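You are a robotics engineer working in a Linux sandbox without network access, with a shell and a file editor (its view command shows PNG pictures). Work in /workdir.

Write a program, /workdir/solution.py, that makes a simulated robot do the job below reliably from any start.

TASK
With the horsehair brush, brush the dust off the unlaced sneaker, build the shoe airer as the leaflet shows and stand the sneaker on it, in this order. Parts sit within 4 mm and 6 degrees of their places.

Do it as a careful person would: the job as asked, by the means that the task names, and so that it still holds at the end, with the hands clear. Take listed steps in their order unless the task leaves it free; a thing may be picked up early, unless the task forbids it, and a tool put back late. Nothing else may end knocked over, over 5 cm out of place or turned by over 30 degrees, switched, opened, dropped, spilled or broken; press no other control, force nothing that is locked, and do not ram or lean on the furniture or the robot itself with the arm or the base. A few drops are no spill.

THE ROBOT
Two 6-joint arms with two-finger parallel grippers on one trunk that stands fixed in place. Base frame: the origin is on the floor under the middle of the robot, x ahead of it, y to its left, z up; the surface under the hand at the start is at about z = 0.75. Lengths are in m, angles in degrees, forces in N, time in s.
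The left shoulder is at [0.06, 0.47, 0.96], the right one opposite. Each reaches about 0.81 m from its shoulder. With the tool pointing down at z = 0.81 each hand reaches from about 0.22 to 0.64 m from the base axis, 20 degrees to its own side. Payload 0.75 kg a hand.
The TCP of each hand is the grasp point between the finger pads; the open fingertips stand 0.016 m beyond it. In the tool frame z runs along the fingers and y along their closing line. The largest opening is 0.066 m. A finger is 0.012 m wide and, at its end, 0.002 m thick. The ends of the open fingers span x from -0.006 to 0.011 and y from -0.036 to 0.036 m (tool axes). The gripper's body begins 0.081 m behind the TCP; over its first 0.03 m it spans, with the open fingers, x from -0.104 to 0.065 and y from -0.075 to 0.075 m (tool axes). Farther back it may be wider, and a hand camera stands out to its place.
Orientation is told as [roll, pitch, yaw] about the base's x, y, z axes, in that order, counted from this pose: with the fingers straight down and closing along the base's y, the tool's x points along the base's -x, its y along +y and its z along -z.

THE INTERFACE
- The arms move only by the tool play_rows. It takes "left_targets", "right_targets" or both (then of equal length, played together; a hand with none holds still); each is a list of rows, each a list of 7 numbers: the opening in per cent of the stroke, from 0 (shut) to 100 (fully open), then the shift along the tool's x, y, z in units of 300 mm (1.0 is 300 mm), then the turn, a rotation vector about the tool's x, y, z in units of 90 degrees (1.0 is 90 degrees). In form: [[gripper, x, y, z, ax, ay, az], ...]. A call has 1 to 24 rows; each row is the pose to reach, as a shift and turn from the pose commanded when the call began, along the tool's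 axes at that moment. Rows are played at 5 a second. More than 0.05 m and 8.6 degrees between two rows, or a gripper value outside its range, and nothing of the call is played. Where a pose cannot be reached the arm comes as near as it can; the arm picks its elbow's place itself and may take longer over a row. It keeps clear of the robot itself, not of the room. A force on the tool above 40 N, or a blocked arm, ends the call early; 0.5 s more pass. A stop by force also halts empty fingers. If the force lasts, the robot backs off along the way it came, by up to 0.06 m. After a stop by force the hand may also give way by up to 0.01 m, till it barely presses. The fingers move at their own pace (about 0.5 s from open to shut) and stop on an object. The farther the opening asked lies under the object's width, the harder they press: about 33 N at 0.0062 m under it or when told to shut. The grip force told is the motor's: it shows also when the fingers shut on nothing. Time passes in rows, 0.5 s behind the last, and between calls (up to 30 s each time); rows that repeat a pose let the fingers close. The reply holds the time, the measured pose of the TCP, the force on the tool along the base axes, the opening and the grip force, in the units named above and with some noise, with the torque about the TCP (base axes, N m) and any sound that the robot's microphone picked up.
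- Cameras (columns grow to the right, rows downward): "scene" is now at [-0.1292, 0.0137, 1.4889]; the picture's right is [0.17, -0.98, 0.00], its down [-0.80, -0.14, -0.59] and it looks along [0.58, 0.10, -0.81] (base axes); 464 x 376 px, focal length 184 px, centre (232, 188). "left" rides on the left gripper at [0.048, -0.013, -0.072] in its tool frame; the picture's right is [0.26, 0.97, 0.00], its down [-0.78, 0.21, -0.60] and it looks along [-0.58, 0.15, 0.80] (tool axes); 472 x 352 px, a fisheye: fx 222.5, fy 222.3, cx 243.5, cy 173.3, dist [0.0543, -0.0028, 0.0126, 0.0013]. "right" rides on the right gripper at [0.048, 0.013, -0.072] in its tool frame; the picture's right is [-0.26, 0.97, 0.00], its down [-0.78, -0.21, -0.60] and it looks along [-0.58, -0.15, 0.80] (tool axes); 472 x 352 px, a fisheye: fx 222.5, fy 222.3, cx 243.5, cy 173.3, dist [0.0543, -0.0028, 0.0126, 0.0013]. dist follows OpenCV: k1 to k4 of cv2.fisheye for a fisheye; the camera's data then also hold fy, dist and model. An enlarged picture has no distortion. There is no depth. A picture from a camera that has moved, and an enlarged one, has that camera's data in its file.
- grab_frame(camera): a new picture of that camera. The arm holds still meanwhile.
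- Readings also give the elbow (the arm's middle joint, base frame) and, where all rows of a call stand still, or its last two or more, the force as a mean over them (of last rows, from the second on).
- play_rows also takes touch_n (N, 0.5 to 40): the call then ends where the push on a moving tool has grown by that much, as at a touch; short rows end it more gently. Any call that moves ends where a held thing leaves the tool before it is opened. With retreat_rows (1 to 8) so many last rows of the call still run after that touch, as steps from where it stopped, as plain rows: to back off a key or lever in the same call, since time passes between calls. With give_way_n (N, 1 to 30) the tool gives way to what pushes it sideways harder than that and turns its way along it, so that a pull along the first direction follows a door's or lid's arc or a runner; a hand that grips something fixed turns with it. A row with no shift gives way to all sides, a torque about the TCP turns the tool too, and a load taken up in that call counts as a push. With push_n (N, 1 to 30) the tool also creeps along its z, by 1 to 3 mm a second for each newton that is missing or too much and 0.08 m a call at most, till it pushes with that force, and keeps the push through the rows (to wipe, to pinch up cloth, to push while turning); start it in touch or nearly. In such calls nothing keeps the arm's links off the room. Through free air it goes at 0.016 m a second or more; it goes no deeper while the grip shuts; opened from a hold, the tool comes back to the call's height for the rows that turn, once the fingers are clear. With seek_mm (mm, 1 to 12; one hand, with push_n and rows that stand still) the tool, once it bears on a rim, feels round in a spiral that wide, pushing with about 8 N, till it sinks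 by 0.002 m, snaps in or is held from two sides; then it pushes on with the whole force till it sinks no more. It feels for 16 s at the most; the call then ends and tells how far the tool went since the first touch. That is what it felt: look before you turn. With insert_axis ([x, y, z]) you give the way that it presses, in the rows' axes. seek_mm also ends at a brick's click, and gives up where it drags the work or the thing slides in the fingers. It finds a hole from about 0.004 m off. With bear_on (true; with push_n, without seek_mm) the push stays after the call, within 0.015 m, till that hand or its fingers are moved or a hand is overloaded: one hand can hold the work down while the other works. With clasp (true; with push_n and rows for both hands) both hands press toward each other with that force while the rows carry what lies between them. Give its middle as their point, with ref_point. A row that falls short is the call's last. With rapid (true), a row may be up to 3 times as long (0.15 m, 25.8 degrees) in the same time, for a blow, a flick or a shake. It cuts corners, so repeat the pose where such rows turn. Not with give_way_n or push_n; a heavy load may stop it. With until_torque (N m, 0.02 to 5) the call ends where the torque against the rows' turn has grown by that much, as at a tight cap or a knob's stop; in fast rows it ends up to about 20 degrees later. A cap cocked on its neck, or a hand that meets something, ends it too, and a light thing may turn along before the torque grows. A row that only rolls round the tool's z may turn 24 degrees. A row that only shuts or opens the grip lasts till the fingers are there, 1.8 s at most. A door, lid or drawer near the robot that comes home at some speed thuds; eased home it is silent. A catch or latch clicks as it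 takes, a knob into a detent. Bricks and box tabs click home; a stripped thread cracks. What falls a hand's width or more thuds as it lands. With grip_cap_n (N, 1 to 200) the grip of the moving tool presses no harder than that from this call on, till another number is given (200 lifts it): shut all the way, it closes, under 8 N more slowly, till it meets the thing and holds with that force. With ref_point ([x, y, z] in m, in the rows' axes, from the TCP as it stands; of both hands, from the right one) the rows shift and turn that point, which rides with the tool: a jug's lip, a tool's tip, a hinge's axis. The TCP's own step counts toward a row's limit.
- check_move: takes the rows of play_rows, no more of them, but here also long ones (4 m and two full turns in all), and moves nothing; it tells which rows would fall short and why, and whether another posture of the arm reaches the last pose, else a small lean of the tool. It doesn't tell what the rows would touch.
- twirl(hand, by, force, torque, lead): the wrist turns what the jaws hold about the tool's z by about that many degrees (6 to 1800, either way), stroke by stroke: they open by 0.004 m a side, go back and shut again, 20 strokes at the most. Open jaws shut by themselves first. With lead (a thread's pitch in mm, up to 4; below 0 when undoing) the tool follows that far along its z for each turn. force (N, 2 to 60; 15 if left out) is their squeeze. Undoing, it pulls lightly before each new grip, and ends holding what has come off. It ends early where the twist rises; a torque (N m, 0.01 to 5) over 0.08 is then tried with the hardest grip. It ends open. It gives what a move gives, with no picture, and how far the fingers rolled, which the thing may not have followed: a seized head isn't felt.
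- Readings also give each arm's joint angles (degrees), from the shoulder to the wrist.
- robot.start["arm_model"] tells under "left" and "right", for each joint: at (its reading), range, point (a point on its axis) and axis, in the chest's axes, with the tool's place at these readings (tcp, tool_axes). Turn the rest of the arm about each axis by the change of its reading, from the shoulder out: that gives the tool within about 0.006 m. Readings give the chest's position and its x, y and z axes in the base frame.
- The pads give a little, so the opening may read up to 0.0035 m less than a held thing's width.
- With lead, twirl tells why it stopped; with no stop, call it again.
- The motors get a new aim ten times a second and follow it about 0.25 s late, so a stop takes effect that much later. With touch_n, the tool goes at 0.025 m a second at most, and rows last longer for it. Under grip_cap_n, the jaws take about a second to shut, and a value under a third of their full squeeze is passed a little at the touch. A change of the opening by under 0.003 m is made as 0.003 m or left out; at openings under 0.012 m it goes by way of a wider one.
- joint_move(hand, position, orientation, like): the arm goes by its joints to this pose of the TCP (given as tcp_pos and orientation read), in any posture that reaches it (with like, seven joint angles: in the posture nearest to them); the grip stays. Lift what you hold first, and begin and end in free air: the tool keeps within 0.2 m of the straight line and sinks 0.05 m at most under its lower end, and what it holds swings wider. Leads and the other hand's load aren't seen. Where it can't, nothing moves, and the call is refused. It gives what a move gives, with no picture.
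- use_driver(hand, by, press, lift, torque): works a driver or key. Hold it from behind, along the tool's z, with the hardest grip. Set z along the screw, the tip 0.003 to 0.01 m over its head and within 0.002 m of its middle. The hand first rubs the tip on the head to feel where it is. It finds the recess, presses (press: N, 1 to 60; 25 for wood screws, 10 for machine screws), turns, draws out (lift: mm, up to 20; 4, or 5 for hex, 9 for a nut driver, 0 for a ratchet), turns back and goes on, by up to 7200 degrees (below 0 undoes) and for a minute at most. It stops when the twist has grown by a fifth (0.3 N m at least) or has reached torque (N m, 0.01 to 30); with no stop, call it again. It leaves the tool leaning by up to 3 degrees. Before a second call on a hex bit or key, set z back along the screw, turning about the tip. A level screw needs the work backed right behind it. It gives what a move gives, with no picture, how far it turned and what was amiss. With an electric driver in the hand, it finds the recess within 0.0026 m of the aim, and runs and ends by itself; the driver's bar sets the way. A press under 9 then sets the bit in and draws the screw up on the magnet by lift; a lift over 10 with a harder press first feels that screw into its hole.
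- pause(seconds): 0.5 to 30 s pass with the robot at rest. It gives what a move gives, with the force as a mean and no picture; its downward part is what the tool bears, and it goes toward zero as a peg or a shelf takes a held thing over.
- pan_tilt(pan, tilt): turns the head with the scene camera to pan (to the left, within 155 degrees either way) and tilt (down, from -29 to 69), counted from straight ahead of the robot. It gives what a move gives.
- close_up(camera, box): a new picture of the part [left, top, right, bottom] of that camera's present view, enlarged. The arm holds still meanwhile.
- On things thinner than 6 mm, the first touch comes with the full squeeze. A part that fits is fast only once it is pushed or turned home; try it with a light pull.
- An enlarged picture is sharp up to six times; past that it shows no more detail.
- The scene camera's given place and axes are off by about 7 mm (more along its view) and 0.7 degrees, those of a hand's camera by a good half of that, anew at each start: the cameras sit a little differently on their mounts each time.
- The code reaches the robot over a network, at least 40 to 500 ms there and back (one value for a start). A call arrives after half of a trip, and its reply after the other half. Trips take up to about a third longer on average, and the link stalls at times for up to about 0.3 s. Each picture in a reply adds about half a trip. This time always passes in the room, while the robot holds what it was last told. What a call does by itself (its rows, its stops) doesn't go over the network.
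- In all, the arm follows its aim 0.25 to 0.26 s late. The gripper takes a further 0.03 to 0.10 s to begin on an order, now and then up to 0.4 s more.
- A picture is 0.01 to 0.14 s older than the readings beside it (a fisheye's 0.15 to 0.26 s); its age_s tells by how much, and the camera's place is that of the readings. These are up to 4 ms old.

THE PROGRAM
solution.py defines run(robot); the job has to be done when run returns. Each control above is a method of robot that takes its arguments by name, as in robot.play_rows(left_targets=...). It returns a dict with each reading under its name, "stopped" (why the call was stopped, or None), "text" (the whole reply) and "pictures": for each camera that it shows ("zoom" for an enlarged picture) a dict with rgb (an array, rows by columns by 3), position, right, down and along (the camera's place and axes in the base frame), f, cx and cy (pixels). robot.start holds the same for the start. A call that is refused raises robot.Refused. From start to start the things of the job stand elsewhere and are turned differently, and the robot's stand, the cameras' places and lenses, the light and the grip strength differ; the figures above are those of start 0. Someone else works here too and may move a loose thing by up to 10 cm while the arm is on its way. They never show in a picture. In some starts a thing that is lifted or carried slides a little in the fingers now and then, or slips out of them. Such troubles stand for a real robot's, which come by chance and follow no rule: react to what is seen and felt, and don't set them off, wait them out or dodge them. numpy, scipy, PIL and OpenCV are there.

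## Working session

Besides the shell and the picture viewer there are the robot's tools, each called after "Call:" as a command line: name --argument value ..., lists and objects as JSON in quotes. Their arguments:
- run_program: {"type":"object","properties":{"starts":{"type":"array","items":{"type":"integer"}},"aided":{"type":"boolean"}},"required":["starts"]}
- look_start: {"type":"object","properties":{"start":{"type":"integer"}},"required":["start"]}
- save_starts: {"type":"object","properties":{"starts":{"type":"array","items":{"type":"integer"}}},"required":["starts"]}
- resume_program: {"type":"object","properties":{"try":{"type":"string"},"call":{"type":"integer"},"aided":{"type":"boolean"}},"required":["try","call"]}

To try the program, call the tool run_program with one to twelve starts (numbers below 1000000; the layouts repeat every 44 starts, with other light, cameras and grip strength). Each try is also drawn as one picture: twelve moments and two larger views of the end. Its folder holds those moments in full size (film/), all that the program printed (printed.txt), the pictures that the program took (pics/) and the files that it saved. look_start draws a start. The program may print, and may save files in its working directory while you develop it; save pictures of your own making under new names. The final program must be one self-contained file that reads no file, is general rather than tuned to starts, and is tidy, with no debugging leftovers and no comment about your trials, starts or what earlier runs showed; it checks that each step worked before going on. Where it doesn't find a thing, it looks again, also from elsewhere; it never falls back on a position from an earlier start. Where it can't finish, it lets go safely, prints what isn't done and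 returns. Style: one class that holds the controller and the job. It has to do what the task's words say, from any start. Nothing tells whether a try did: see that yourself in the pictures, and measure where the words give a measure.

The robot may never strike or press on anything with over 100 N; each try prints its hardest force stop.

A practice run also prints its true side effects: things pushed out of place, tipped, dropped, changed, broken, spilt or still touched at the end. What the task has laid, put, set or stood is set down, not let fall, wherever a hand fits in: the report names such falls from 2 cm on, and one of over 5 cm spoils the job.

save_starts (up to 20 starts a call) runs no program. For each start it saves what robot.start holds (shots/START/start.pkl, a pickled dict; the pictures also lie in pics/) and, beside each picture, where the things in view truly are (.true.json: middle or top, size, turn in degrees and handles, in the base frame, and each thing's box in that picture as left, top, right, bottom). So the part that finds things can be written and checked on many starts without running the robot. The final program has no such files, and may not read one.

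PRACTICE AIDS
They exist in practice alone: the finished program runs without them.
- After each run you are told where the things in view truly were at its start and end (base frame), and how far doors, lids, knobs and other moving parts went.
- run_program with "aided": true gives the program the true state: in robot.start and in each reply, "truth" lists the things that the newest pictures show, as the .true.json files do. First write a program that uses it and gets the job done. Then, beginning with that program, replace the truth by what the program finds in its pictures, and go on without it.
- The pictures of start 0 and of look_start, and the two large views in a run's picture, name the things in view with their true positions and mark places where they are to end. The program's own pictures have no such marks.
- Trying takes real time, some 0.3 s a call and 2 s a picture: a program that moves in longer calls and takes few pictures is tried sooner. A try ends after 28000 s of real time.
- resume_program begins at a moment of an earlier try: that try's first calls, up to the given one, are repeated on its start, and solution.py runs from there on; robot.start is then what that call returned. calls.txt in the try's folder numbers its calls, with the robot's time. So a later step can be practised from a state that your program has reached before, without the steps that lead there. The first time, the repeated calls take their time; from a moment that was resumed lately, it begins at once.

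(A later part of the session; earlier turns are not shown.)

```bash
cd /workdir; cat src/d_fit* src/e_arm*
```

```text
# ---------------------------------------------------------------- pictures and model fitting

HUES = np.float32([[0.5, 3, 1.5], [0.5, -3, 1.5], [0.5, 0, -3]])  # weighs hue over brightness


def make_view(picture, camera, own=()):
    """A picture with its lens, its camera's frame, its gradients and things only it shows."""
    rgb = np.asarray(picture['rgb'], np.float32)
    soft = cv2.GaussianBlur(rgb, (0, 0), 0.7)
    return Record(camera=camera, own=list(own), rgb=rgb, f=picture['f'], dist=picture.get('dist'),
                  focal=np.array([picture['f'], picture.get('fy', picture['f'])]),
                  centre=np.array([picture['cx'], picture['cy']]) - 0.5,
                  slopes=[cv2.Sobel(soft, -1, k, 1 - k, ksize=3, scale=1 / 8) for k in (1, 0)],
                  level=cv2.GaussianBlur(rgb.mean(2), (0, 0), 2) + 25)


def camera_pose(picture):
    return pose(picture['position'], nearest_axes([picture[k] for k in ('right', 'down', 'along')]))


def project(view, points):
    """Pixels of points in the base frame, and whether the picture covers them."""
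    local = apply(inverse(world(view.camera)), points)
    radius = norm(local[..., :2]) + 1e-12
    angle = np.arctan2(radius, local[..., 2])
    if view.dist is None:
        out = np.tan(np.minimum(angle, 1.3))
    else:
        out = angle * np.polyval([*view.dist[::-1], 1], np.minimum(angle, 1.3) ** 2)
    pixels = local[..., :2] * (out / radius)[..., None] * view.focal + view.centre
    size = np.array(view.rgb.shape[1::-1])
    return pixels, (angle < 1.08) & ((pixels > 2) & (pixels < size - 3)).all(-1)


def sample(image, pixels):
    return cv2.remap(image, pixels.astype(np.float32), None, cv2.INTER_LINEAR,
                     borderMode=cv2.BORDER_REPLICATE)


def cast(origin, rays, things):
    """Distance, index of the thing and face normal where each ray first meets a thing."""
    depth, index = np.full(len(rays), np.inf), np.full(len(rays), -1)
    normals = np.zeros((len(rays), 3))
    for k, thing in enumerate(things):
        at, planes = world(thing), thing.shape.planes
        start, ways = apply(inverse(at), origin), rays @ at[:3, :3]
        ends = (thing.shape.bounds - start)[:, None] / (ways + 1e-12)
        near = np.flatnonzero(ends.min(0).max(1) < np.minimum(ends.max(0).min(1), depth))
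        rate = (ways[near] @ planes[..., :3].reshape(-1, 3).T).reshape(len(near), len(planes), 6)
        rate[rate == 0] = 1e-12
        length = (planes[..., 3] - planes[..., :3] @ start) / rate
        entry = np.where(rate < 0, length, -np.inf)
        first = entry.max(2)
        leave = np.where(rate > 0, length, np.inf).min(2)
        first[(first > leave) | (first < 0)] = np.inf
        rows, best = np.arange(len(near)), first.argmin(1)
        face = planes[best, entry[rows, best].argmax(1), :3]
        hit = first[rows, best] < depth[near]
        depth[near[hit]], index[near[hit]] = first[rows, best][hit], k
        normals[near[hit]] = face[hit] @ at[:3, :3].T
    return depth, index, normals


def tones(things, index, normals):
    """The colours to expect where rays have met things; not a number where that isn't known."""
    colours = np.array([thing.shape.colour or (np.nan,) * 3 for thing in things] + [(np.nan,) * 3])
    return colours[index] * (0.7 + 0.3 * normals[..., 2:])


def visible_edges(view, things, wanted):
    """The edge points of the wanted things that a view shows, with the contrast to expect."""
    eye, things = world(view.camera)[:3, 3], things + view.own
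    ranks = np.array([wanted.index(thing) if thing in wanted else -1 for thing in things] + [-1])
    found = [np.zeros((0, 10))]
    for thing, rank in zip(things, ranks):
        if rank >= 0:
            at, shape = world(thing), thing.shape
            points, tangents = apply(at, shape.points), shape.tangents @ at[:3, :3].T
            spacing = shape.pitch * view.f * norm(np.cross(unit(points - eye), tangents))
            share = np.minimum(1, spacing / norm(points - eye) / 5)
            keep = project(view, points)[1] & (np.arange(len(points)) * 0.618034 % 1 < share)
            swell = (shape.points * shape.swell) @ at[:3, :3].T
            found.append(np.c_[points, tangents, swell, np.full(len(points), rank)][keep])
    points, tangents, swell, owner = np.split(np.vstack(found), [3, 6, 9], axis=1)
    owner = owner[:, 0].astype(int)
    away = norm(points - eye)
    aside = unit(np.cross(points - eye, tangents)) * (away / view.f)[:, None]
    depth, index, normals = (a.reshape(2, len(points), *a.shape[1:]) for a in cast(
        eye, unit(np.vstack([points - 1.3 * aside, points + 1.3 * aside]) - eye), things))
    tone = tones(things, index, normals)
    flat = (index[0] == index[1]) & ((normals[0] * normals[1]).sum(1) > 0.9)
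    side, rows = (ranks[index[1]] == owner).astype(int), np.arange(len(points))
    keep = (depth.min(0) > away * (1 - 6 / view.f) - MM) & (ranks[index[side, rows]] == owner) & ~flat
    contrast = (tone[1] - tone[0]) / (tone.mean((0, 2))[:, None] + 25)
    # A shadow can turn a somewhat brighter ground into a darker one: there only the hue counts.
    ratio, grey = tone[side, rows].sum(1) / tone[1 - side, rows].sum(1), unit(tone.sum(0))
    shaded = (index[0] != index[1]) & (normals[1 - side, rows, 2] > 0.98) & (abs(ratio - 0.75) < 0.25)
    contrast = np.nan_to_num(contrast - grey * (shaded * (contrast * grey).sum(1))[:, None])
    return Record(points=points[keep], tangents=tangents[keep], aside=aside[keep],
                  owner=owner[keep], contrast=contrast[keep], side=side[keep],
                  tone=tone[side, rows][keep], swell=swell[keep])


def edge_peaks(view, pixels, normals, contrast, vague, span):
    """Offsets and strengths of the four best colour steps across each model edge. Where gloss or
    shadow leave the colour vague, the step may also go the other way."""
    offsets = np.arange(-span, span + 1.0)
    line = pixels[:, None] + offsets[:, None] * normals[:, None]
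    along = normals[:, None, ::-1] * (1, -1)
    slope = sum(sample(image, line + k * along) * normals[:, axis, None, None]
                for axis, image in enumerate(view.slopes) for k in (-1.5, 0, 1.5)) / 3
    signed = (norm(contrast) > 0.2)[:, None]
    answer = np.where(signed, (slope * unit(contrast)[:, None]).sum(2), norm(slope))
    answer[vague] = np.maximum(answer, 0.7 * norm(slope))[vague]
    before, here, after = answer[:, :-2], answer[:, 1:-1], answer[:, 2:]
    strength = np.maximum(here, 0) / sample(view.level, line)[:, 1:-1]
    strength *= (here >= before) & (here > after)
    place = offsets[1:-1] + (after - before) / (2 * np.maximum(2 * here - before - after, 1e-6))
    best = np.argsort(-strength * np.exp(-(offsets[1:-1] / span) ** 2), axis=1)[:, :4]
    strength = np.take_along_axis(strength, best, 1)
    expected = np.where(signed, 0.03 + 0.04 * norm(contrast)[:, None], 0.06)
    return (np.take_along_axis(place, best, 1).clip(-span, span),
            strength ** 2 / (strength ** 2 + expected ** 2), signed[:, 0])


def linearise(views, things, wanted, free, doubt):
    """Edge offsets in all views, and how they change with the free frames' parameters and with
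    the size of each wanted thing."""
    parts, rough = [], np.array([thing.shape.rough for thing in wanted])
    vague = np.array([thing.shape.glossy or bool(thing.parent and thing.parent.shades) for thing in wanted])
    for view in views:
        edges = visible_edges(view, things, wanted)
        if not len(edges.points):
            continue
        pixels = project(view, edges.points)[0]
        rate = np.stack([project(view, edges.points + 1e-5 * axis)[0] - pixels
                         for axis in np.eye(3)], 2) / 1e-5
        normals = unit(np.einsum('nik,nk->ni', rate, edges.tangents))[:, ::-1] * (1, -1)
        pull = np.einsum('ni,nik->nk', normals, rate)
        sign = np.sign((pull * edges.aside).sum(1))[:, None]
        normals, pull = normals * sign, pull * sign
        columns = []
        for node, scale in free:
            at = world(node)
            moves = np.array([hangs_on(thing, node) for thing in wanted], float)[edges.owner]
            moves -= hangs_on(view.camera, node)
            lever = np.cross(edges.points - at[:3, 3], pull)
            columns.append(np.c_[pull @ at[:3, :3], lever @ at[:3, :3]] @ scale * moves[:, None])
        columns.append((pull * edges.swell).sum(1)[:, None] * np.eye(len(wanted))[edges.owner])
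        slope = np.hstack(columns)
        blur = np.hypot(1, rough[edges.owner] * norm(pull))[:, None]
        span = int(min(max(2.5 * doubt * np.percentile(norm(slope), 90), 3 + 2 * blur.max()), 60))
        places, *more = edge_peaks(view, pixels, normals, edges.contrast, vague[edges.owner], span)
        parts.append((slope / blur, places / blur, *more, edges.owner))
    return [np.concatenate(column) for column in zip(*parts)]


def fit(views, things, wanted, free, tries=1):
    """Move the free frames, each given as (frame, spread), till the models meet the pictures.

    Several guesses are drawn from the spreads and annealed side by side. The result tells for
    each wanted thing how many clear edge points it should show and how many of them were met, and
    what doubt is left.
    """
    homes = [node.at for node, _ in free]
    cuts = np.cumsum([scale.shape[1] for _, scale in free])
    state = np.zeros(cuts[-1])
    result = Record(met=np.zeros(len(wanted)), count=np.zeros(len(wanted)), support=0)
    for doubt, count in ((1.0, tries), (0.1, 1), (0.0, 1)):
        measured = linearise(views, things, wanted, free, doubt)
        if not measured:
            return result
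        slope, places, strengths, signed, owner = measured
        slope = slope[:, slope.any(0) | (np.arange(slope.shape[1]) < cuts[-1])]
        state = np.pad(state[:cuts[-1]], (0, slope.shape[1] - cuts[-1]))
        identity, weight = np.eye(len(state)), np.where(signed, 0.3, 0.15)
        steps = np.random.default_rng(0).normal(size=(count, len(state)))
        steps[0] = 0
        widest = np.clip(doubt * np.median(norm(slope)) * (0.3 if count > 1 else 0.7), 1.2, 8)
        for width in np.geomspace(widest, 0.8, 10 if doubt else 5):
            errors = places - (steps @ slope.T)[..., None]
            belief = strengths * np.exp(-0.5 * (errors / width) ** 2)
            total = belief.sum(2) + 0.1
            normal = (slope.T * (weight * (1 - 0.1 / total))[:, None]) @ slope / width ** 2
            force = (weight * (belief * errors).sum(2) / total) @ slope / width ** 2
            steps += np.linalg.solve(normal + identity, (force - state - steps)[..., None])[..., 0]
        scores = np.log(total / 0.1) @ weight - 0.5 * norm(state + steps) ** 2
        best = scores.argmax()
        state += steps[best]
        for (node, scale), home, part in zip(free, homes, np.split(state, cuts)):
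            node.at = home @ moved(np.eye(4), scale @ part)
    met = (strengths * (np.abs(errors[best]) < 1.3)).max(1) > 0.3
    result.met, result.count = (np.bincount(owner, a, len(wanted)) for a in (met & signed, signed))
    rates = slope[:, :2].T ** 2 * signed
    spare = 2 * rates.max()
    result.support = ((rates @ met + spare) / (rates.sum(1) + spare + 1e-9)).min()
    left = np.linalg.inv(normal[best] + identity)
    result.doubt = [scale @ left[end - scale.shape[1]:end, end - scale.shape[1]:end] @ scale.T
                    for (_, scale), end in zip(free, cuts)]
    return result


def search(view, things, thing, extent, grain, yaws, count):
    """The likeliest poses of a thing that stands within an extent of where it is put, with scores.

    The picture is mapped onto level planes. There the colours and the steps in colour that the
    model should show at its edges are compared, for each place and each turn.
    """
    home, eye = thing.at, world(view.camera)[:3, 3]
    centre, size = home[:3, 3], np.round(np.array(extent) / grain).astype(int)
    border = round((norm(thing.shape.corners).max() + 0.04) / grain)
    cells = np.stack(np.meshgrid(*(np.arange(-n - border, n + border + 1) for n in size), [0],
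                                 indexing='ij'), -1)[:, :, 0] * grain
    soft = cv2.GaussianBlur(view.rgb, (0, 0), 0.5 * grain * view.f / norm(centre - eye))
    levels = centre + np.arange(0.008, 0.14, 0.016)[:, None] * (0, 0, 1)
    planes = [np.log(sample(soft, project(view, level + cells)[0]) + 25) for level in levels]
    rays = unit(levels[0] + cells[::7, ::7].reshape(-1, 3) - eye)
    expected = np.log(tones(things, *cast(eye, rays, things)[1:]) + 25)
    light = np.nanmedian(planes[0][::7, ::7].reshape(-1, 3) - expected, axis=0)
    scores = np.zeros((len(yaws), *2 * size + 1), np.float32)
    for score, yaw in zip(scores, yaws):
        thing.at = pose(centre, spin(z=yaw)[:3, :3] @ home[:3, :3])
        edges = visible_edges(view, things, thing.parts)
        for k in np.linspace(0, len(edges.side) - 1, 80 if len(edges.side) else 0).astype(int):
            level = np.abs(levels[:, 2] - edges.points[k, 2]).argmin()
            rays = edges.points[k] + np.outer((0, 1), edges.aside[k]) - eye
            spot, beside = (eye - centre + rays * (levels[level] - eye)[2] / rays[:, 2:])[:, :2] / grain
            starts = np.round(spot + border + np.outer((-1.5, 1.5), unit(beside - spot))).astype(int)
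            seen = [planes[level][a:a + len(score), b:b + score.shape[1]] for a, b in starts]
            weights = np.float32(edges.contrast[k] / (0.04 + 0.3 * norm(edges.contrast[k]) ** 2))
            wrong = (seen[edges.side[k]] - np.float32(light + np.log(edges.tone[k] + 25))) @ HUES
            score += np.clip((seen[1] - seen[0]) @ weights, -0.5, 1) + np.maximum(1 - norm(wrong), -0.5)
    thing.at, places = home, []
    for _ in range(count):
        k, row, column = np.unravel_index(scores.argmax(), scores.shape)
        x, y = (np.array([row, column]) - size) * grain
        places.append((scores.max() / 160, pose(centre + (x, y, 0), spin(z=yaws[k])[:3, :3] @ home[:3, :3])))
        near = np.abs(np.sin((np.array(yaws) - yaws[k]) * DEG)) < 0.4
        scores[near, max(row - 8, 0):row + 9, max(column - 8, 0):column + 9] = -np.inf
    return places


# ---------------------------------------------------------------- arms

JOINTS = [0, 1, 3, 4, 5, 6]  # the model's third joint is fixed
DOWN = spin(y=180)
STROKE = 66 * MM
REACH = 0.597  # shoulder to wrist, short of a straight elbow
FRICTION = np.array([0.12, 0.72, 0.36, 0.15, 0.22, 0.12]) * DEG  # how far a joint trails its aim
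SAG = np.array([0, 3.2, 1.0, 0, 0, 0]) * DEG  # per metre of lever
# What the readings may be off by: joint offsets, bending per metre of lever, a part that changes
# with the posture, and the place of the base.
ERRORS = np.r_[np.array([1, 1, 1, 2, 2, 2]) * DEG, [1.5 * DEG] * 6,
               [1.2 * MM] * 3, [0.35 * DEG] * 3, [8 * MM] * 3]
PASSING = slice(12, 18)


def reading(reply, name):
    return pose(reply[name + '_tcp_pos']) @ spin(*reply[name + '_orientation']) @ DOWN


def make_arm(start, name):
    """An arm's joint axes from the robot's own description, its body and its state."""
    model = start['arm_model'][name]
    chest = pose(start['chest position'], np.array(start['chest axes']).T)
    rows = {key: np.array(model[key], float)[JOINTS] for key in ('at', 'range', 'point', 'axis')}
    tool, home = frame(reading(start, name)), rows['at'] * DEG
    mount = inverse(tool.at) @ camera_pose(start['pictures'][name])
    arm = Record(name=name, home=home, limits=rows['range'] * DEG,
                 home_tool=chest @ pose(model['tcp'], nearest_axes(model['tool_axes'])),
                 points=apply(chest, rows['point']), axes=unit(rows['axis'] @ chest[:3, :3].T),
                 tool=tool, mount=mount, camera=frame(mount, tool), pod=frame(None, tool, CAMERA_POD),
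                 fingers=[frame(None, tool, shape) for shape in FINGERS], forearm=frame(shape=FOREARM),
                 joints=home, aim=home, trail=np.zeros(6),
                 errors=np.zeros(len(ERRORS)), doubt=np.diag(ERRORS ** 2),
                 opening=STROKE, width=STROKE, held=None, hold=frame(None, tool, shades=True),
                 origin=None)
    arm.body = arm.fingers + [frame(None, *pair) for pair in zip(arm.fingers, KNUCKLES)]
    arm.body += [frame(None, tool, PALM), arm.forearm]
    return arm


def forward(arm, joints):
    """The tool's pose as the motors tell it, its Jacobian and the places of the joints."""
    axes, place, points, ways = np.eye(3), np.zeros(3), [], []
    for point, axis, angle in zip(arm.points, arm.axes, joints - arm.home):
        points.append(axes @ point + place)
        ways.append(axes @ axis)
        axes = axes @ turn(axis * angle)
        place = points[-1] - axes @ point
    tool, points, ways = pose(place, axes) @ arm.home_tool, np.array(points), np.array(ways)
    return tool, np.vstack([np.cross(ways, tool[:3, 3] - points).T, ways.T]), points


def error_rates(jacobian):
    """How the tool's pose changes with each of the ERRORS."""
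    return np.hstack([jacobian, jacobian * jacobian[2], np.eye(6), np.eye(6, 3)])


def true_forward(arm, joints):
    """The same with the errors that the pictures have shown."""
    tool, jacobian, points = forward(arm, joints + arm.errors[:6])
    return moved(tool, error_rates(jacobian)[:, 6:] @ arm.errors[6:]), jacobian, points


def solve(model, arm, target, joints):
    """Joint angles near the given ones at which a model of the arm meets the target, or None."""
    for _ in range(20):
        tool, jacobian, _ = model(arm, joints)
        error = gap(tool, target)
        if np.abs(error).max() < 2e-5:
            return joints
        step = np.linalg.solve(jacobian.T @ jacobian + 1e-6 * np.eye(6), jacobian.T @ error)
        joints = joints + step * min(1, 0.5 / np.abs(step).max())
    return None


def wrist_of(arm, tool):
    """Where the wrist is, seen from the shoulder."""
    return apply(tool @ inverse(arm.home_tool), arm.points[4]) - arm.points[1]


def stretch(arm, tool):
    """How far the wrist is from the shoulder; the readings' errors shift it a little."""
    return norm(wrist_of(arm, tool) - arm.errors[-3:])


def within_reach(arm, tool):
    """Whether a pose may be planned for; the last millimetres are kept for corrections."""
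    return stretch(arm, tool) < REACH + 3 * MM


def leeway(arm, joints):
    return np.minimum(joints - arm.limits[:, 0], arm.limits[:, 1] - joints).min()


def plain_joints(arm, target):
    """The elbow-up posture in which an arm that doesn't bend meets a pose within its reach."""
    axes, wrist = arm.axes, wrist_of(arm, target) - arm.errors[-3:]
    upper, fore = arm.points[[2, 4]] - arm.points[[1, 2]]
    bend = angle_about(axes[2], upper, fore)
    cosine = (wrist @ wrist - upper @ upper - fore @ fore) / (2 * norm(upper) * norm(fore))
    elbow = math.copysign(math.acos(min(cosine, 1)), bend) - bend
    waist = angle_about(axes[0], upper + fore, wrist)
    first, third = turn(axes[0] * waist), turn(axes[2] * elbow)
    shoulder = angle_about(axes[1], upper + third @ fore, wrist @ first)
    rest = (first @ turn(axes[1] * shoulder) @ third).T @ target[:3, :3] @ arm.home_tool[:3, :3].T
    changes = [waist, shoulder, elbow]
    for axis, pointer in axes[[(3, 5), (4, 5), (5, 4)], :]:
        changes.append(angle_about(axis, pointer, rest @ pointer))
        rest = turn(-axis * changes[-1]) @ rest
    return (arm.home + changes - arm.errors[:6] + math.pi) % math.tau - math.pi


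def joints_for(arm, target):
    """The posture for a pose of the tool, or None if it is out of reach."""
    if not 0.2 < stretch(arm, target) < REACH + 7 * MM:
        return None
    joints = plain_joints(arm, target)
    joints = solve(true_forward, arm, target, joints) if leeway(arm, joints) > 0 else None
    return None if joints is None or leeway(arm, joints) < 3 * DEG or joints[4] < 12 * DEG else joints


def effort(arm, joints):
    """A cost for a posture: far from the present one, near a joint's limit, with a straight wrist
    or a straight elbow."""
    reach = stretch(arm, true_forward(arm, joints)[0])
    return (np.abs(joints - arm.joints).max() / 3 + max(0, 25 - leeway(arm, joints) / DEG) / 5
            + 0.7 / math.sin(joints[4]) + max(0, reach - 0.55) / 0.02)


def drawn_in(arm, target):
    """The pose moved level toward the shoulder, as far as it lies out of reach."""
    wrist = wrist_of(arm, target) - arm.errors[-3:]
    excess = norm(wrist[:2]) - math.sqrt(max(REACH ** 2 - wrist[2] ** 2, 0.05))
    return shift(*-max(excess, 0) * unit(wrist[:2])) @ target


def path_through(arm, joints, corners, pace):
    """Postures, a row apart, along straight lines through poses; None if one is out of reach."""
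    path = [joints]
    for corner in corners:
        first, last = path[-1], joints_for(arm, corner)
        if last is None:
            return None
        start = true_forward(arm, first)[0]
        step, swing = gap(start, corner), np.abs(last - first).max()
        count = math.ceil(max(norm(step[:3]) / pace, norm(step[3:]) / 0.12, swing / 0.12, 1))
        for share in np.arange(1, count) / count:
            target, guess = moved(start, step * share), first + (last - first) * share
            if swing > math.pi / 2:
                target[:3, :3] = true_forward(arm, guess)[0][:3, :3]
            path.append(solve(true_forward, arm, drawn_in(arm, target), guess))
            if path[-1] is None or np.abs(path[-1] - path[-2]).max() > 0.4:
                return None
        path.append(last)
    return path[1:]


def eased(arm, path):
    """A path at half the pace where the elbow is nearly straight: haste reads as a force there."""
    result = []
    for ends in zip([arm.joints] + path, path):
        if max(stretch(arm, true_forward(arm, joints)[0]) for joints in ends) > REACH - 0.012:
            result.append(np.mean(ends, axis=0))
        result.append(ends[1])
    return result


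def set_body(arm, joints, width):
    """Put the arm's frames in a posture."""
    arm.tool.at, jacobian, points = true_forward(arm, joints)
    for finger, side in zip(arm.fingers, (1, -1)):
        finger.at = shift(y=side * width / 2)
    back, across = unit(points[2] - points[4]), jacobian[3:, 2]
    arm.forearm.at = pose(points[4], nearest_axes([back, across, np.cross(back, across)]))


def set_joints(arm, told):
    """Follow a reading of the tool's pose; what was learned about the last posture fades."""
    joints = solve(forward, arm, told, arm.joints)
    keep = np.ones(len(ERRORS))
    keep[PASSING] = math.exp(-norm(joints - arm.joints) / 0.6 - 0.01)
    arm.errors *= keep
    arm.doubt = arm.doubt * np.outer(keep, keep) + np.diag(ERRORS ** 2 * (1 - keep ** 2))
    arm.joints = joints
    set_body(arm, joints, arm.width)


def tool_rates(arm):
    """The error rates along the tool's own axes."""
    tool, jacobian, _ = true_forward(arm, arm.joints)
    return np.kron(np.eye(2), tool[:3, :3].T) @ error_rates(jacobian)


def learn(arm, doubt_left):
    """Kalman update of the arm's errors, after a fit has moved its tool frame."""
    step = gap(np.eye(4), inverse(true_forward(arm, arm.joints)[0]) @ arm.tool.at)
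    rates = tool_rates(arm)
    before = rates @ arm.doubt @ rates.T
    gain = arm.doubt @ rates.T @ np.linalg.inv(before)
    arm.errors += gain @ step
    arm.doubt -= gain @ (before - doubt_left) @ gain.T


def lead(arm, joints, trail):
    """How far the motors' aim has to be ahead of the joints, for friction and weight."""
    return FRICTION * trail + SAG * forward(arm, joints)[1][2]
```

```bash
cd /workdir; cat src/f_kinds* src/g_control*
```

```text
# ---------------------------------------------------------------- how the things are found and held

TABLE_TOP, BOARD_TOP = 0.75, 0.756
FINGERTIP = shift(4.2 * MM, 0, 17.9 * MM)


def rolled(angle, height):
    return shift(z=height * MM) @ spin(x=angle) @ shift(z=-height * MM)


def leaning(shape, height, angles):
    """A thing rolled onto an edge, as a slanting hand takes or leaves it; each pose with a cost."""
    poses = [rolled(angle, height) for angle in angles]
    return [((angle / 10) ** 2, shift(z=-apply(at, shape.corners)[:, 2].min()) @ at)
            for angle, at in zip(angles, poses)]


def rolled_back(lean, width):
    """How far the brush has failed to roll with a slanting hand. It holds the fingers wider then."""
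    askew = np.interp(width / MM, (39.2, 41.3, 43.7), (0, 8, 22))
    return rolled(-np.clip(turn_of(lean)[0] / DEG, -askew, askew), 32)


def grasps_along(site, offsets, tilts, leans, flips=(0, 0)):
    """Tool poses that close across a site's x axis with the fingertips at it. Each has a cost;
    flips gives that of having the hand's camera behind the fingers and ahead of them."""
    return [Record(key=object(), leans=leans, cost=abs(offset) / 40 + (tilt / 25) ** 2 + flips[flip],
                   at=site @ shift(offset * MM, 0, 5 * MM * math.sin(abs(tilt) * DEG))
                   @ spin(y=tilt) @ spin(z=180 * flip) @ DOWN @ inverse(FINGERTIP))
            for offset, tilt, flip in itertools.product(offsets, tilts, (0, 1))]


def backed_off(tool, height):
    """A tool's pose raised by some height in the plane of its fingers."""
    way = (0, 0, 1) - tool[2, 1] * tool[:3, 1]
    return shift(*way * height / way[2]) @ tool


def pinches(side, x, tilts, cost=0):
    """Grasps of the wall beside the sneaker's ankle, on its right (-1) or its left side (1)."""
    wall = shift(x * MM, side * 38 * MM, 60 * MM) @ spin(x=8.5 * side, z=8.5 * side)
    return grasps_along(wall, [0], tilts, leaning(SNEAKER[0], 76, np.arange(0, 29, 7) * -side),
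                        (cost + 1 - side, cost + 1 + side))


# A search goes by grain and yaws; sharpness is the share of the edges that a good fit meets. The
# fingers are open by gape round a thing, within widths on it, and reach down its sides by depth.
# play: how it may shift in them. slack: how far from its place it may end.
FIXTURE_KIND = dict(sharpness=0.9, grain=4 * MM, yaws=range(-45, 46, 5))
PART_KIND = dict(play=spread([1.5, 0.2, 1], [0.5, 2, 0.4]), slack=4 * MM)
SIDE_KIND = dict(PART_KIND, sharpness=0.85, grain=3 * MM, yaws=range(0, 360, 4),
                 gape=26 * MM, widths=(4 * MM, 13 * MM), depth=35 * MM,
                 grasps=grasps_along(shift(z=34 * MM) @ spin(z=90), (-15, 0), range(-30, 31, 10),
                                     leaning(SIDE, 0, [0])))
SLAT_KIND = dict(PART_KIND, sharpness=0.92, grain=2 * MM, yaws=range(0, 180, 4),
                 gape=27 * MM, widths=(11 * MM, 20 * MM), depth=12 * MM,
                 grasps=grasps_along(shift(z=3.5 * MM), range(-26, 27, 13), range(-40, 41, 10),
                                     leaning(SLAT, 9, (0, -10, 10, -20, 20))))
HEEL_STOP_KIND = dict(SLAT_KIND, sharpness=0.85, gape=38 * MM, depth=22 * MM,
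                      grasps=grasps_along(shift(z=20 * MM), range(-26, 27, 13), range(-40, 41, 10),
                                          leaning(HEEL_STOP, 28, (0, -15, 15, -24, 24, -30, 30))))
BRUSH_LEANS = leaning(BRUSH[1], 32, (0, -8, 8, -16, 16, -22, 22))
# For brushing it is held at the end that works, where a push has no leverage on the grip. Its
# other end is on the camera's side.
BRUSHING_GRASPS = [grasp for grasp in grasps_along(shift(z=18 * MM), (-38, 38), (-12, -3, 6), BRUSH_LEANS[:3])
                   if grasp.at[0, 0] * grasp.at[0, 3] < 0]
BRUSH_KIND = dict(sharpness=0.98, grain=3 * MM, yaws=range(0, 180, 8), slack=8 * MM,
                  gape=58 * MM, widths=(34 * MM, 45 * MM), depth=24 * MM,
                  play=spread([1.5, 0.6, 1.5], [2.5, 3, 1]),
                  grasps=grasps_along(shift(z=18 * MM), range(-24, 25, 12), range(-50, 51, 10),
                                      BRUSH_LEANS))
PINCHES = {side: pinches(side, -66, [-10]) for side in (-1, 1)}
SNEAKER_KIND = dict(sharpness=0.58, grain=4 * MM, yaws=range(0, 360, 8), slack=9 * MM,
                    gape=36 * MM, widths=(4 * MM, 21 * MM), depth=32 * MM,
                    grasps=sum((PINCHES[side] + pinches(side, -82, (0, 10, 20), 3) for side in (-1, 1)), []),
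                    play=spread([1.5, 0.3, 1.2], [3, 3, 2]))


# ---------------------------------------------------------------- places

def tipped(y, z, angle):
    """A side with its high end tipped down, from that end's shift in millimetres."""
    return shift(0, (y - 124.8) * MM, z * MM) @ spin(x=angle) @ shift(y=124.8 * MM)


# The ways into a place, as poses seen from it. A side is hardly shorter than its slot: one end
# goes in first and slides up to the slot's end, then the other end comes down.
LAY_DOWN = [shift(z=12 * MM), shift(z=-4 * MM)]
BACK_IN = [shift(x * MM, 0, z * MM) for x, z in ((7, 14), (4, 3), (1, -3))]
DROP_IN = [shift(z=z * MM) for z in (21, 14, 14, -2.5)]
SLIDE_IN = [tipped(*step) for step in ((5, 23, 3), (5, 17, 3), (5, 7, 3), (-2, 7, 3), (-2, 7, 3),
                                       (-2, 7, 3), (-2, 6, 0), (0, -2.5, 0))]


def make_place(at, parent, entry=LAY_DOWN, cost=0):
    return frame(at, parent, entry=entry, cost=cost)


def fits_between(thing, width):
    return thing.widths[0] < width < thing.widths[1]


def loosened(hold):
    """Whether a load has turned or slid so far in the fingers that it needs a new grasp."""
    slide = gap(FINGERTIP, hold @ FINGERTIP)
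    return norm(slide[:3]) > 12 * MM or norm(slide[3:]) > 26 * DEG


def sits(thing, places, share=1):
    return any(misplaced(thing, world(place)).max() < share * thing.slack for place in places)


# ---------------------------------------------------------------- the dusty part of the sneaker

def upper_at(along, up):
    """Points on the sneaker's upper. along counts the stations from the heel by the right side
    round the toe; up is 0 at the sole, 1 at half height, 2 at the top and 3 on the middle line."""
    rings = SNEAKER_RINGS[1:] * MM
    loop = np.concatenate([rings[..., [0, 1, 3]], rings[:, ::-1, [0, 2, 3]]], 1)
    grid = np.concatenate([loop, (loop[-1:] + loop[-1:, ::-1]) / 2 + (0, 0, 2 * MM)])
    where = np.broadcast_arrays(np.expand_dims(up, -1), np.expand_dims(along, -1), range(3))
    return ndimage.map_coordinates(grid, where, order=1, mode='grid-wrap')


def make_patch(side, along, up):
    """A part of the upper: points for lengthwise strokes that rise and fall over it, its axes
    (along, up and out), and spots to watch."""
    u, v = 11.5 + side * (11.5 - np.mean(along)), np.mean(up)
    length, height = np.ptp(along) / 2, np.ptp(up) / 2
    ahead = unit(upper_at(u + 0.7, v) - upper_at(u - 0.7, v))
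    out = unit(np.cross(ahead, upper_at(u, v + 0.45) - upper_at(u, v - 0.45)))
    phases, shares = np.arange(18) * math.tau / 18, np.linspace(-1, 1, 8)
    return Record(key=object(), side=side, gain=0, axes=np.array([ahead, np.cross(out, ahead), out]).T,
                  points=upper_at(u + length * np.cos(3 * phases), v + height * np.sin(phases + 0.35)),
                  spots=upper_at(u + 0.7 * length * shares, v + 1.2 * height * shares[:, None]))


def make_patches():
    """Two rows of patches from heel to toe on either side. All of the heel goes with the right."""
    low, high = (0.35, 0.85), (1.3, 1.75)
    heel = [make_patch(-1, along, up) for along in ((-2.5, -0.7), (-0.3, 1.5)) for up in (low, high)]
    return heel + [make_patch(side, along, up) for side in (-1, 1) for along, up in (
        ((1.9, 3.3), low), ((1.9, 3.3), high), ((3.5, 4.8), low), ((3.5, 4.7), high),
        ((5.0, 6.2), low), ((4.85, 5.95), high), ((6.4, 7.6), low), ((6.0, 7.1), high),
        ((7.8, 9.1), (0.45, 1.05)), ((7.2, 8.4), (1.4, 1.75)), ((9.0, 10.7), (0.85, 1.45)),
        ((8.0, 9.6), (1.9, 2.5)))]


def brush_poses(patch, end):
    """Poses of the brush across a patch's strokes, with a corner at one end of its bristles at the
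    origin and the rest slanting away; each with a cost. Strokes along the brush would turn it in
    the fingers."""
    for roll, pitch, yaw in itertools.product((-23, 23), (19, 11, 4), (0, -30, 30)):
        at = pose(axes=patch.axes) @ spin(roll, pitch * end, 90 * end + yaw)
        corner = min(BRUSH[1].corners, key=lambda corner: apply(at, corner) @ patch.axes[:, 2])
        yield Record(cost=((19 - pitch) / 9) ** 2 + abs(yaw) / 25, at=at @ shift(*-corner))


# ---------------------------------------------------------------- the controller and the job

PARKED = {'left': shift(0.28, 0.66, 1.08) @ spin(z=40) @ DOWN,
          'right': shift(0.33, -0.55, 1.13) @ spin(z=-40) @ DOWN}
ON_TABLE = spread([3, 3, 0], [0, 0, 2])
# Offsets of the brush from a patch: before and after a rub, and the farthest, with their points.
STAND_OFF = np.array([0, 0, 45]) * MM
STROKE_ENDS = [(3, np.array([0, 6, -13]) * MM), (12, np.array([0, 0, -13]) * MM)]
HEAD_DOUBT = spread([4, 4, 10], 0.45)
MOUNT_DOUBT = spread([3, 3, 5], 0.3)


class ShoeCare:
    """The controller and the job. A step that goes wrong raises RuntimeError."""

    def __init__(self, robot):
        self.robot = robot
        self.arms = [make_arm(robot.start, name) for name in ('left', 'right')]
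        self.head = frame()
        self.board = make_thing('board', BOARD, CLEATS, **FIXTURE_KIND)
        self.foot = make_thing('foot', FOOT, **FIXTURE_KIND)
        self.sides = [make_thing('side', SIDE, **SIDE_KIND) for _ in range(2)]
        self.heel_stop = make_thing('heel stop', HEEL_STOP, **HEEL_STOP_KIND)
        self.slats = [make_thing('slat', SLAT, **SLAT_KIND) for _ in range(5)]
        self.brush = make_thing('brush', *BRUSH, **BRUSH_KIND)
        self.sneaker = make_thing('sneaker', *SNEAKER, **SNEAKER_KIND)
        self.table = frame(shape=TABLE)
        self.room = [self.table, frame(shape=PLATFORM)]
        self.known = []
        self.patches = make_patches()
        self.dusty = list(self.patches)
        self.pans = itertools.cycle((0, 15, -15))
        self.grasp, self.shunned = None, []
        self.moving = False
        self.read(robot.start)

    # ------------------------------------------------------------ moving

    def read(self, reply):
        for arm in self.arms:
            arm.width = reply[arm.name + '_gripper_width']
            arm.joints, before = np.array(reply[arm.name + '_joint angles'])[JOINTS] * DEG, arm.joints
            if norm(arm.joints - before) < 1:
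                arm.joints = before
            set_joints(arm, reading(reply, arm.name))

    def drive(self, arm, path):
        """Play postures as rows, each with its lead."""
        start, old_trail = arm.joints, arm.trail
        bias = arm.aim - start - lead(arm, start, old_trail)
        place, trail, aims = start, old_trail, []
        for joints in path:
            moves = np.abs(joints - place) > 0.04 * DEG
            place, trail = np.where(moves, joints, place), np.where(moves, np.sign(joints - place), trail)
            if not aims and np.abs(trail - old_trail).max() > 1:
                aims.append(start + bias + lead(arm, start, trail))
            aims.append(place + bias + lead(arm, place, trail))
        self.play(arm, aims)
        arm.trail = trail

    def play(self, arm, aims):
        """Send the motors' aims as rows that aren't too long, and keep track of what is commanded."""
        chain = [arm.aim]
        for aim in aims:
            step = gap(forward(arm, chain[-1])[0], forward(arm, aim)[0])
            count = 1 + int(max(norm(step[:3]) / 0.047, norm(step[3:]) / 0.14))
            chain += list(np.linspace(chain[-1], aim, count + 1)[1:])
        for first in range(1, len(chain), 24):
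            part, start = chain[first:first + 24], arm.joints
            back = inverse(forward(arm, arm.aim)[0])
            steps = [gap(np.eye(4), back @ forward(arm, aim)[0]) for aim in part]
            rows = [[100 * arm.opening / STROKE, *step[:3] / 0.3, *step[3:] / (90 * DEG)]
                    for step in steps]
            reply = self.robot.play_rows(**{arm.name + '_targets': np.array(rows).tolist()})
            self.read(reply)
            self.moving = True
            if reply['stopped']:
                arm.trail = np.sign(arm.joints - start)
                arm.aim = arm.joints + lead(arm, arm.joints, arm.trail)
                raise RuntimeError('the %s hand was stopped' % arm.name)
            arm.aim = part[-1]

    def go(self, arm, *corners, pace=8 * MM):
        """Take the tool along straight lines through poses. Returns the posture planned for the last."""
        path = path_through(arm, arm.joints, corners, pace)
        if path is None:
            raise RuntimeError('a pose is out of the %s hand\'s reach' % arm.name)
        self.drive(arm, path)
        return path[-1]

    def lift(self, arm, height, pace=8 * MM):
        self.go(arm, drawn_in(arm, shift(z=height) @ arm.tool.at), pace=pace)

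    def settle(self, arm):
        """Take the lead out of the motors' aim, so that an arm which is to stay doesn't creep on."""
        self.play(arm, [arm.aim - FRICTION * arm.trail])
        arm.trail = np.zeros(6)

    def grip(self, arm, opening, rows=3):
        arm.opening = opening
        self.play(arm, [arm.aim] * rows)

    def clearance(self, arm, joints, width, spared=(), enough=25 * MM):
        """The least gap between an arm, with what it holds, and all else. The fingers and their
        load may come near the spared things."""
        set_body(arm, joints, width)
        load = arm.held.parts if arm.held else []
        moving = arm.body + [arm.pod] + load
        others = [other for other in self.in_sight() if other not in moving]
        (low, high), (other_low, other_high) = bounds_of(moving), bounds_of(others)
        apart = np.maximum(low[:, None] - other_high, other_low - high[:, None]).max(2)
        for i, j in np.argwhere(apart < enough):
            if enough > 0 and not (others[j] in spared and moving[i] in arm.fingers + load):
                enough = distance(moving[i], others[j], enough)
        set_body(arm, arm.joints, arm.width)
        return enough

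    def route(self, arm, target, margins=(0, 20 * MM, 2 * MM)):
        """Postures that lead up, across and down to a pose, as low as these legs keep their
        margins; or None."""
        start, width = arm.tool.at, arm.width if arm.held else arm.opening
        lowest, highest = sorted((start[2, 3], target[2, 3]))
        for level in np.arange(min(highest, lowest + 0.06), 1.2, 0.02):
            path = [arm.joints]
            corners = [drawn_in(arm, shift(z=max(level - end[2, 3], 0)) @ end) for end in (start, target)]
            for corner, margin in zip(corners + [target], margins):
                leg = path_through(arm, path[-1], [corner], 35 * MM)
                if leg is None or margin and any(self.clearance(arm, joints, width, (), margin) < margin
                                                 for joints in leg + path[-1:]):
                    break
                path += leg
            else:
                return path[1:]
        return None

    def travel(self, arm, target):
        for margins in ((2, 20, 2), (2, 6, 2), (0, 20, 2), (0, 4, 1)):
            path = self.route(arm, target, np.array(margins) * MM)
            if path:
                return self.drive(arm, eased(arm, path))
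        raise RuntimeError('no free way for the %s hand' % arm.name)

    def park(self, arm):
        """Take a hand out of the other one's way and out of the scene camera's view."""
        if norm(gap(arm.tool.at, PARKED[arm.name])[:3]) > 0.04:
            self.travel(arm, PARKED[arm.name])
```

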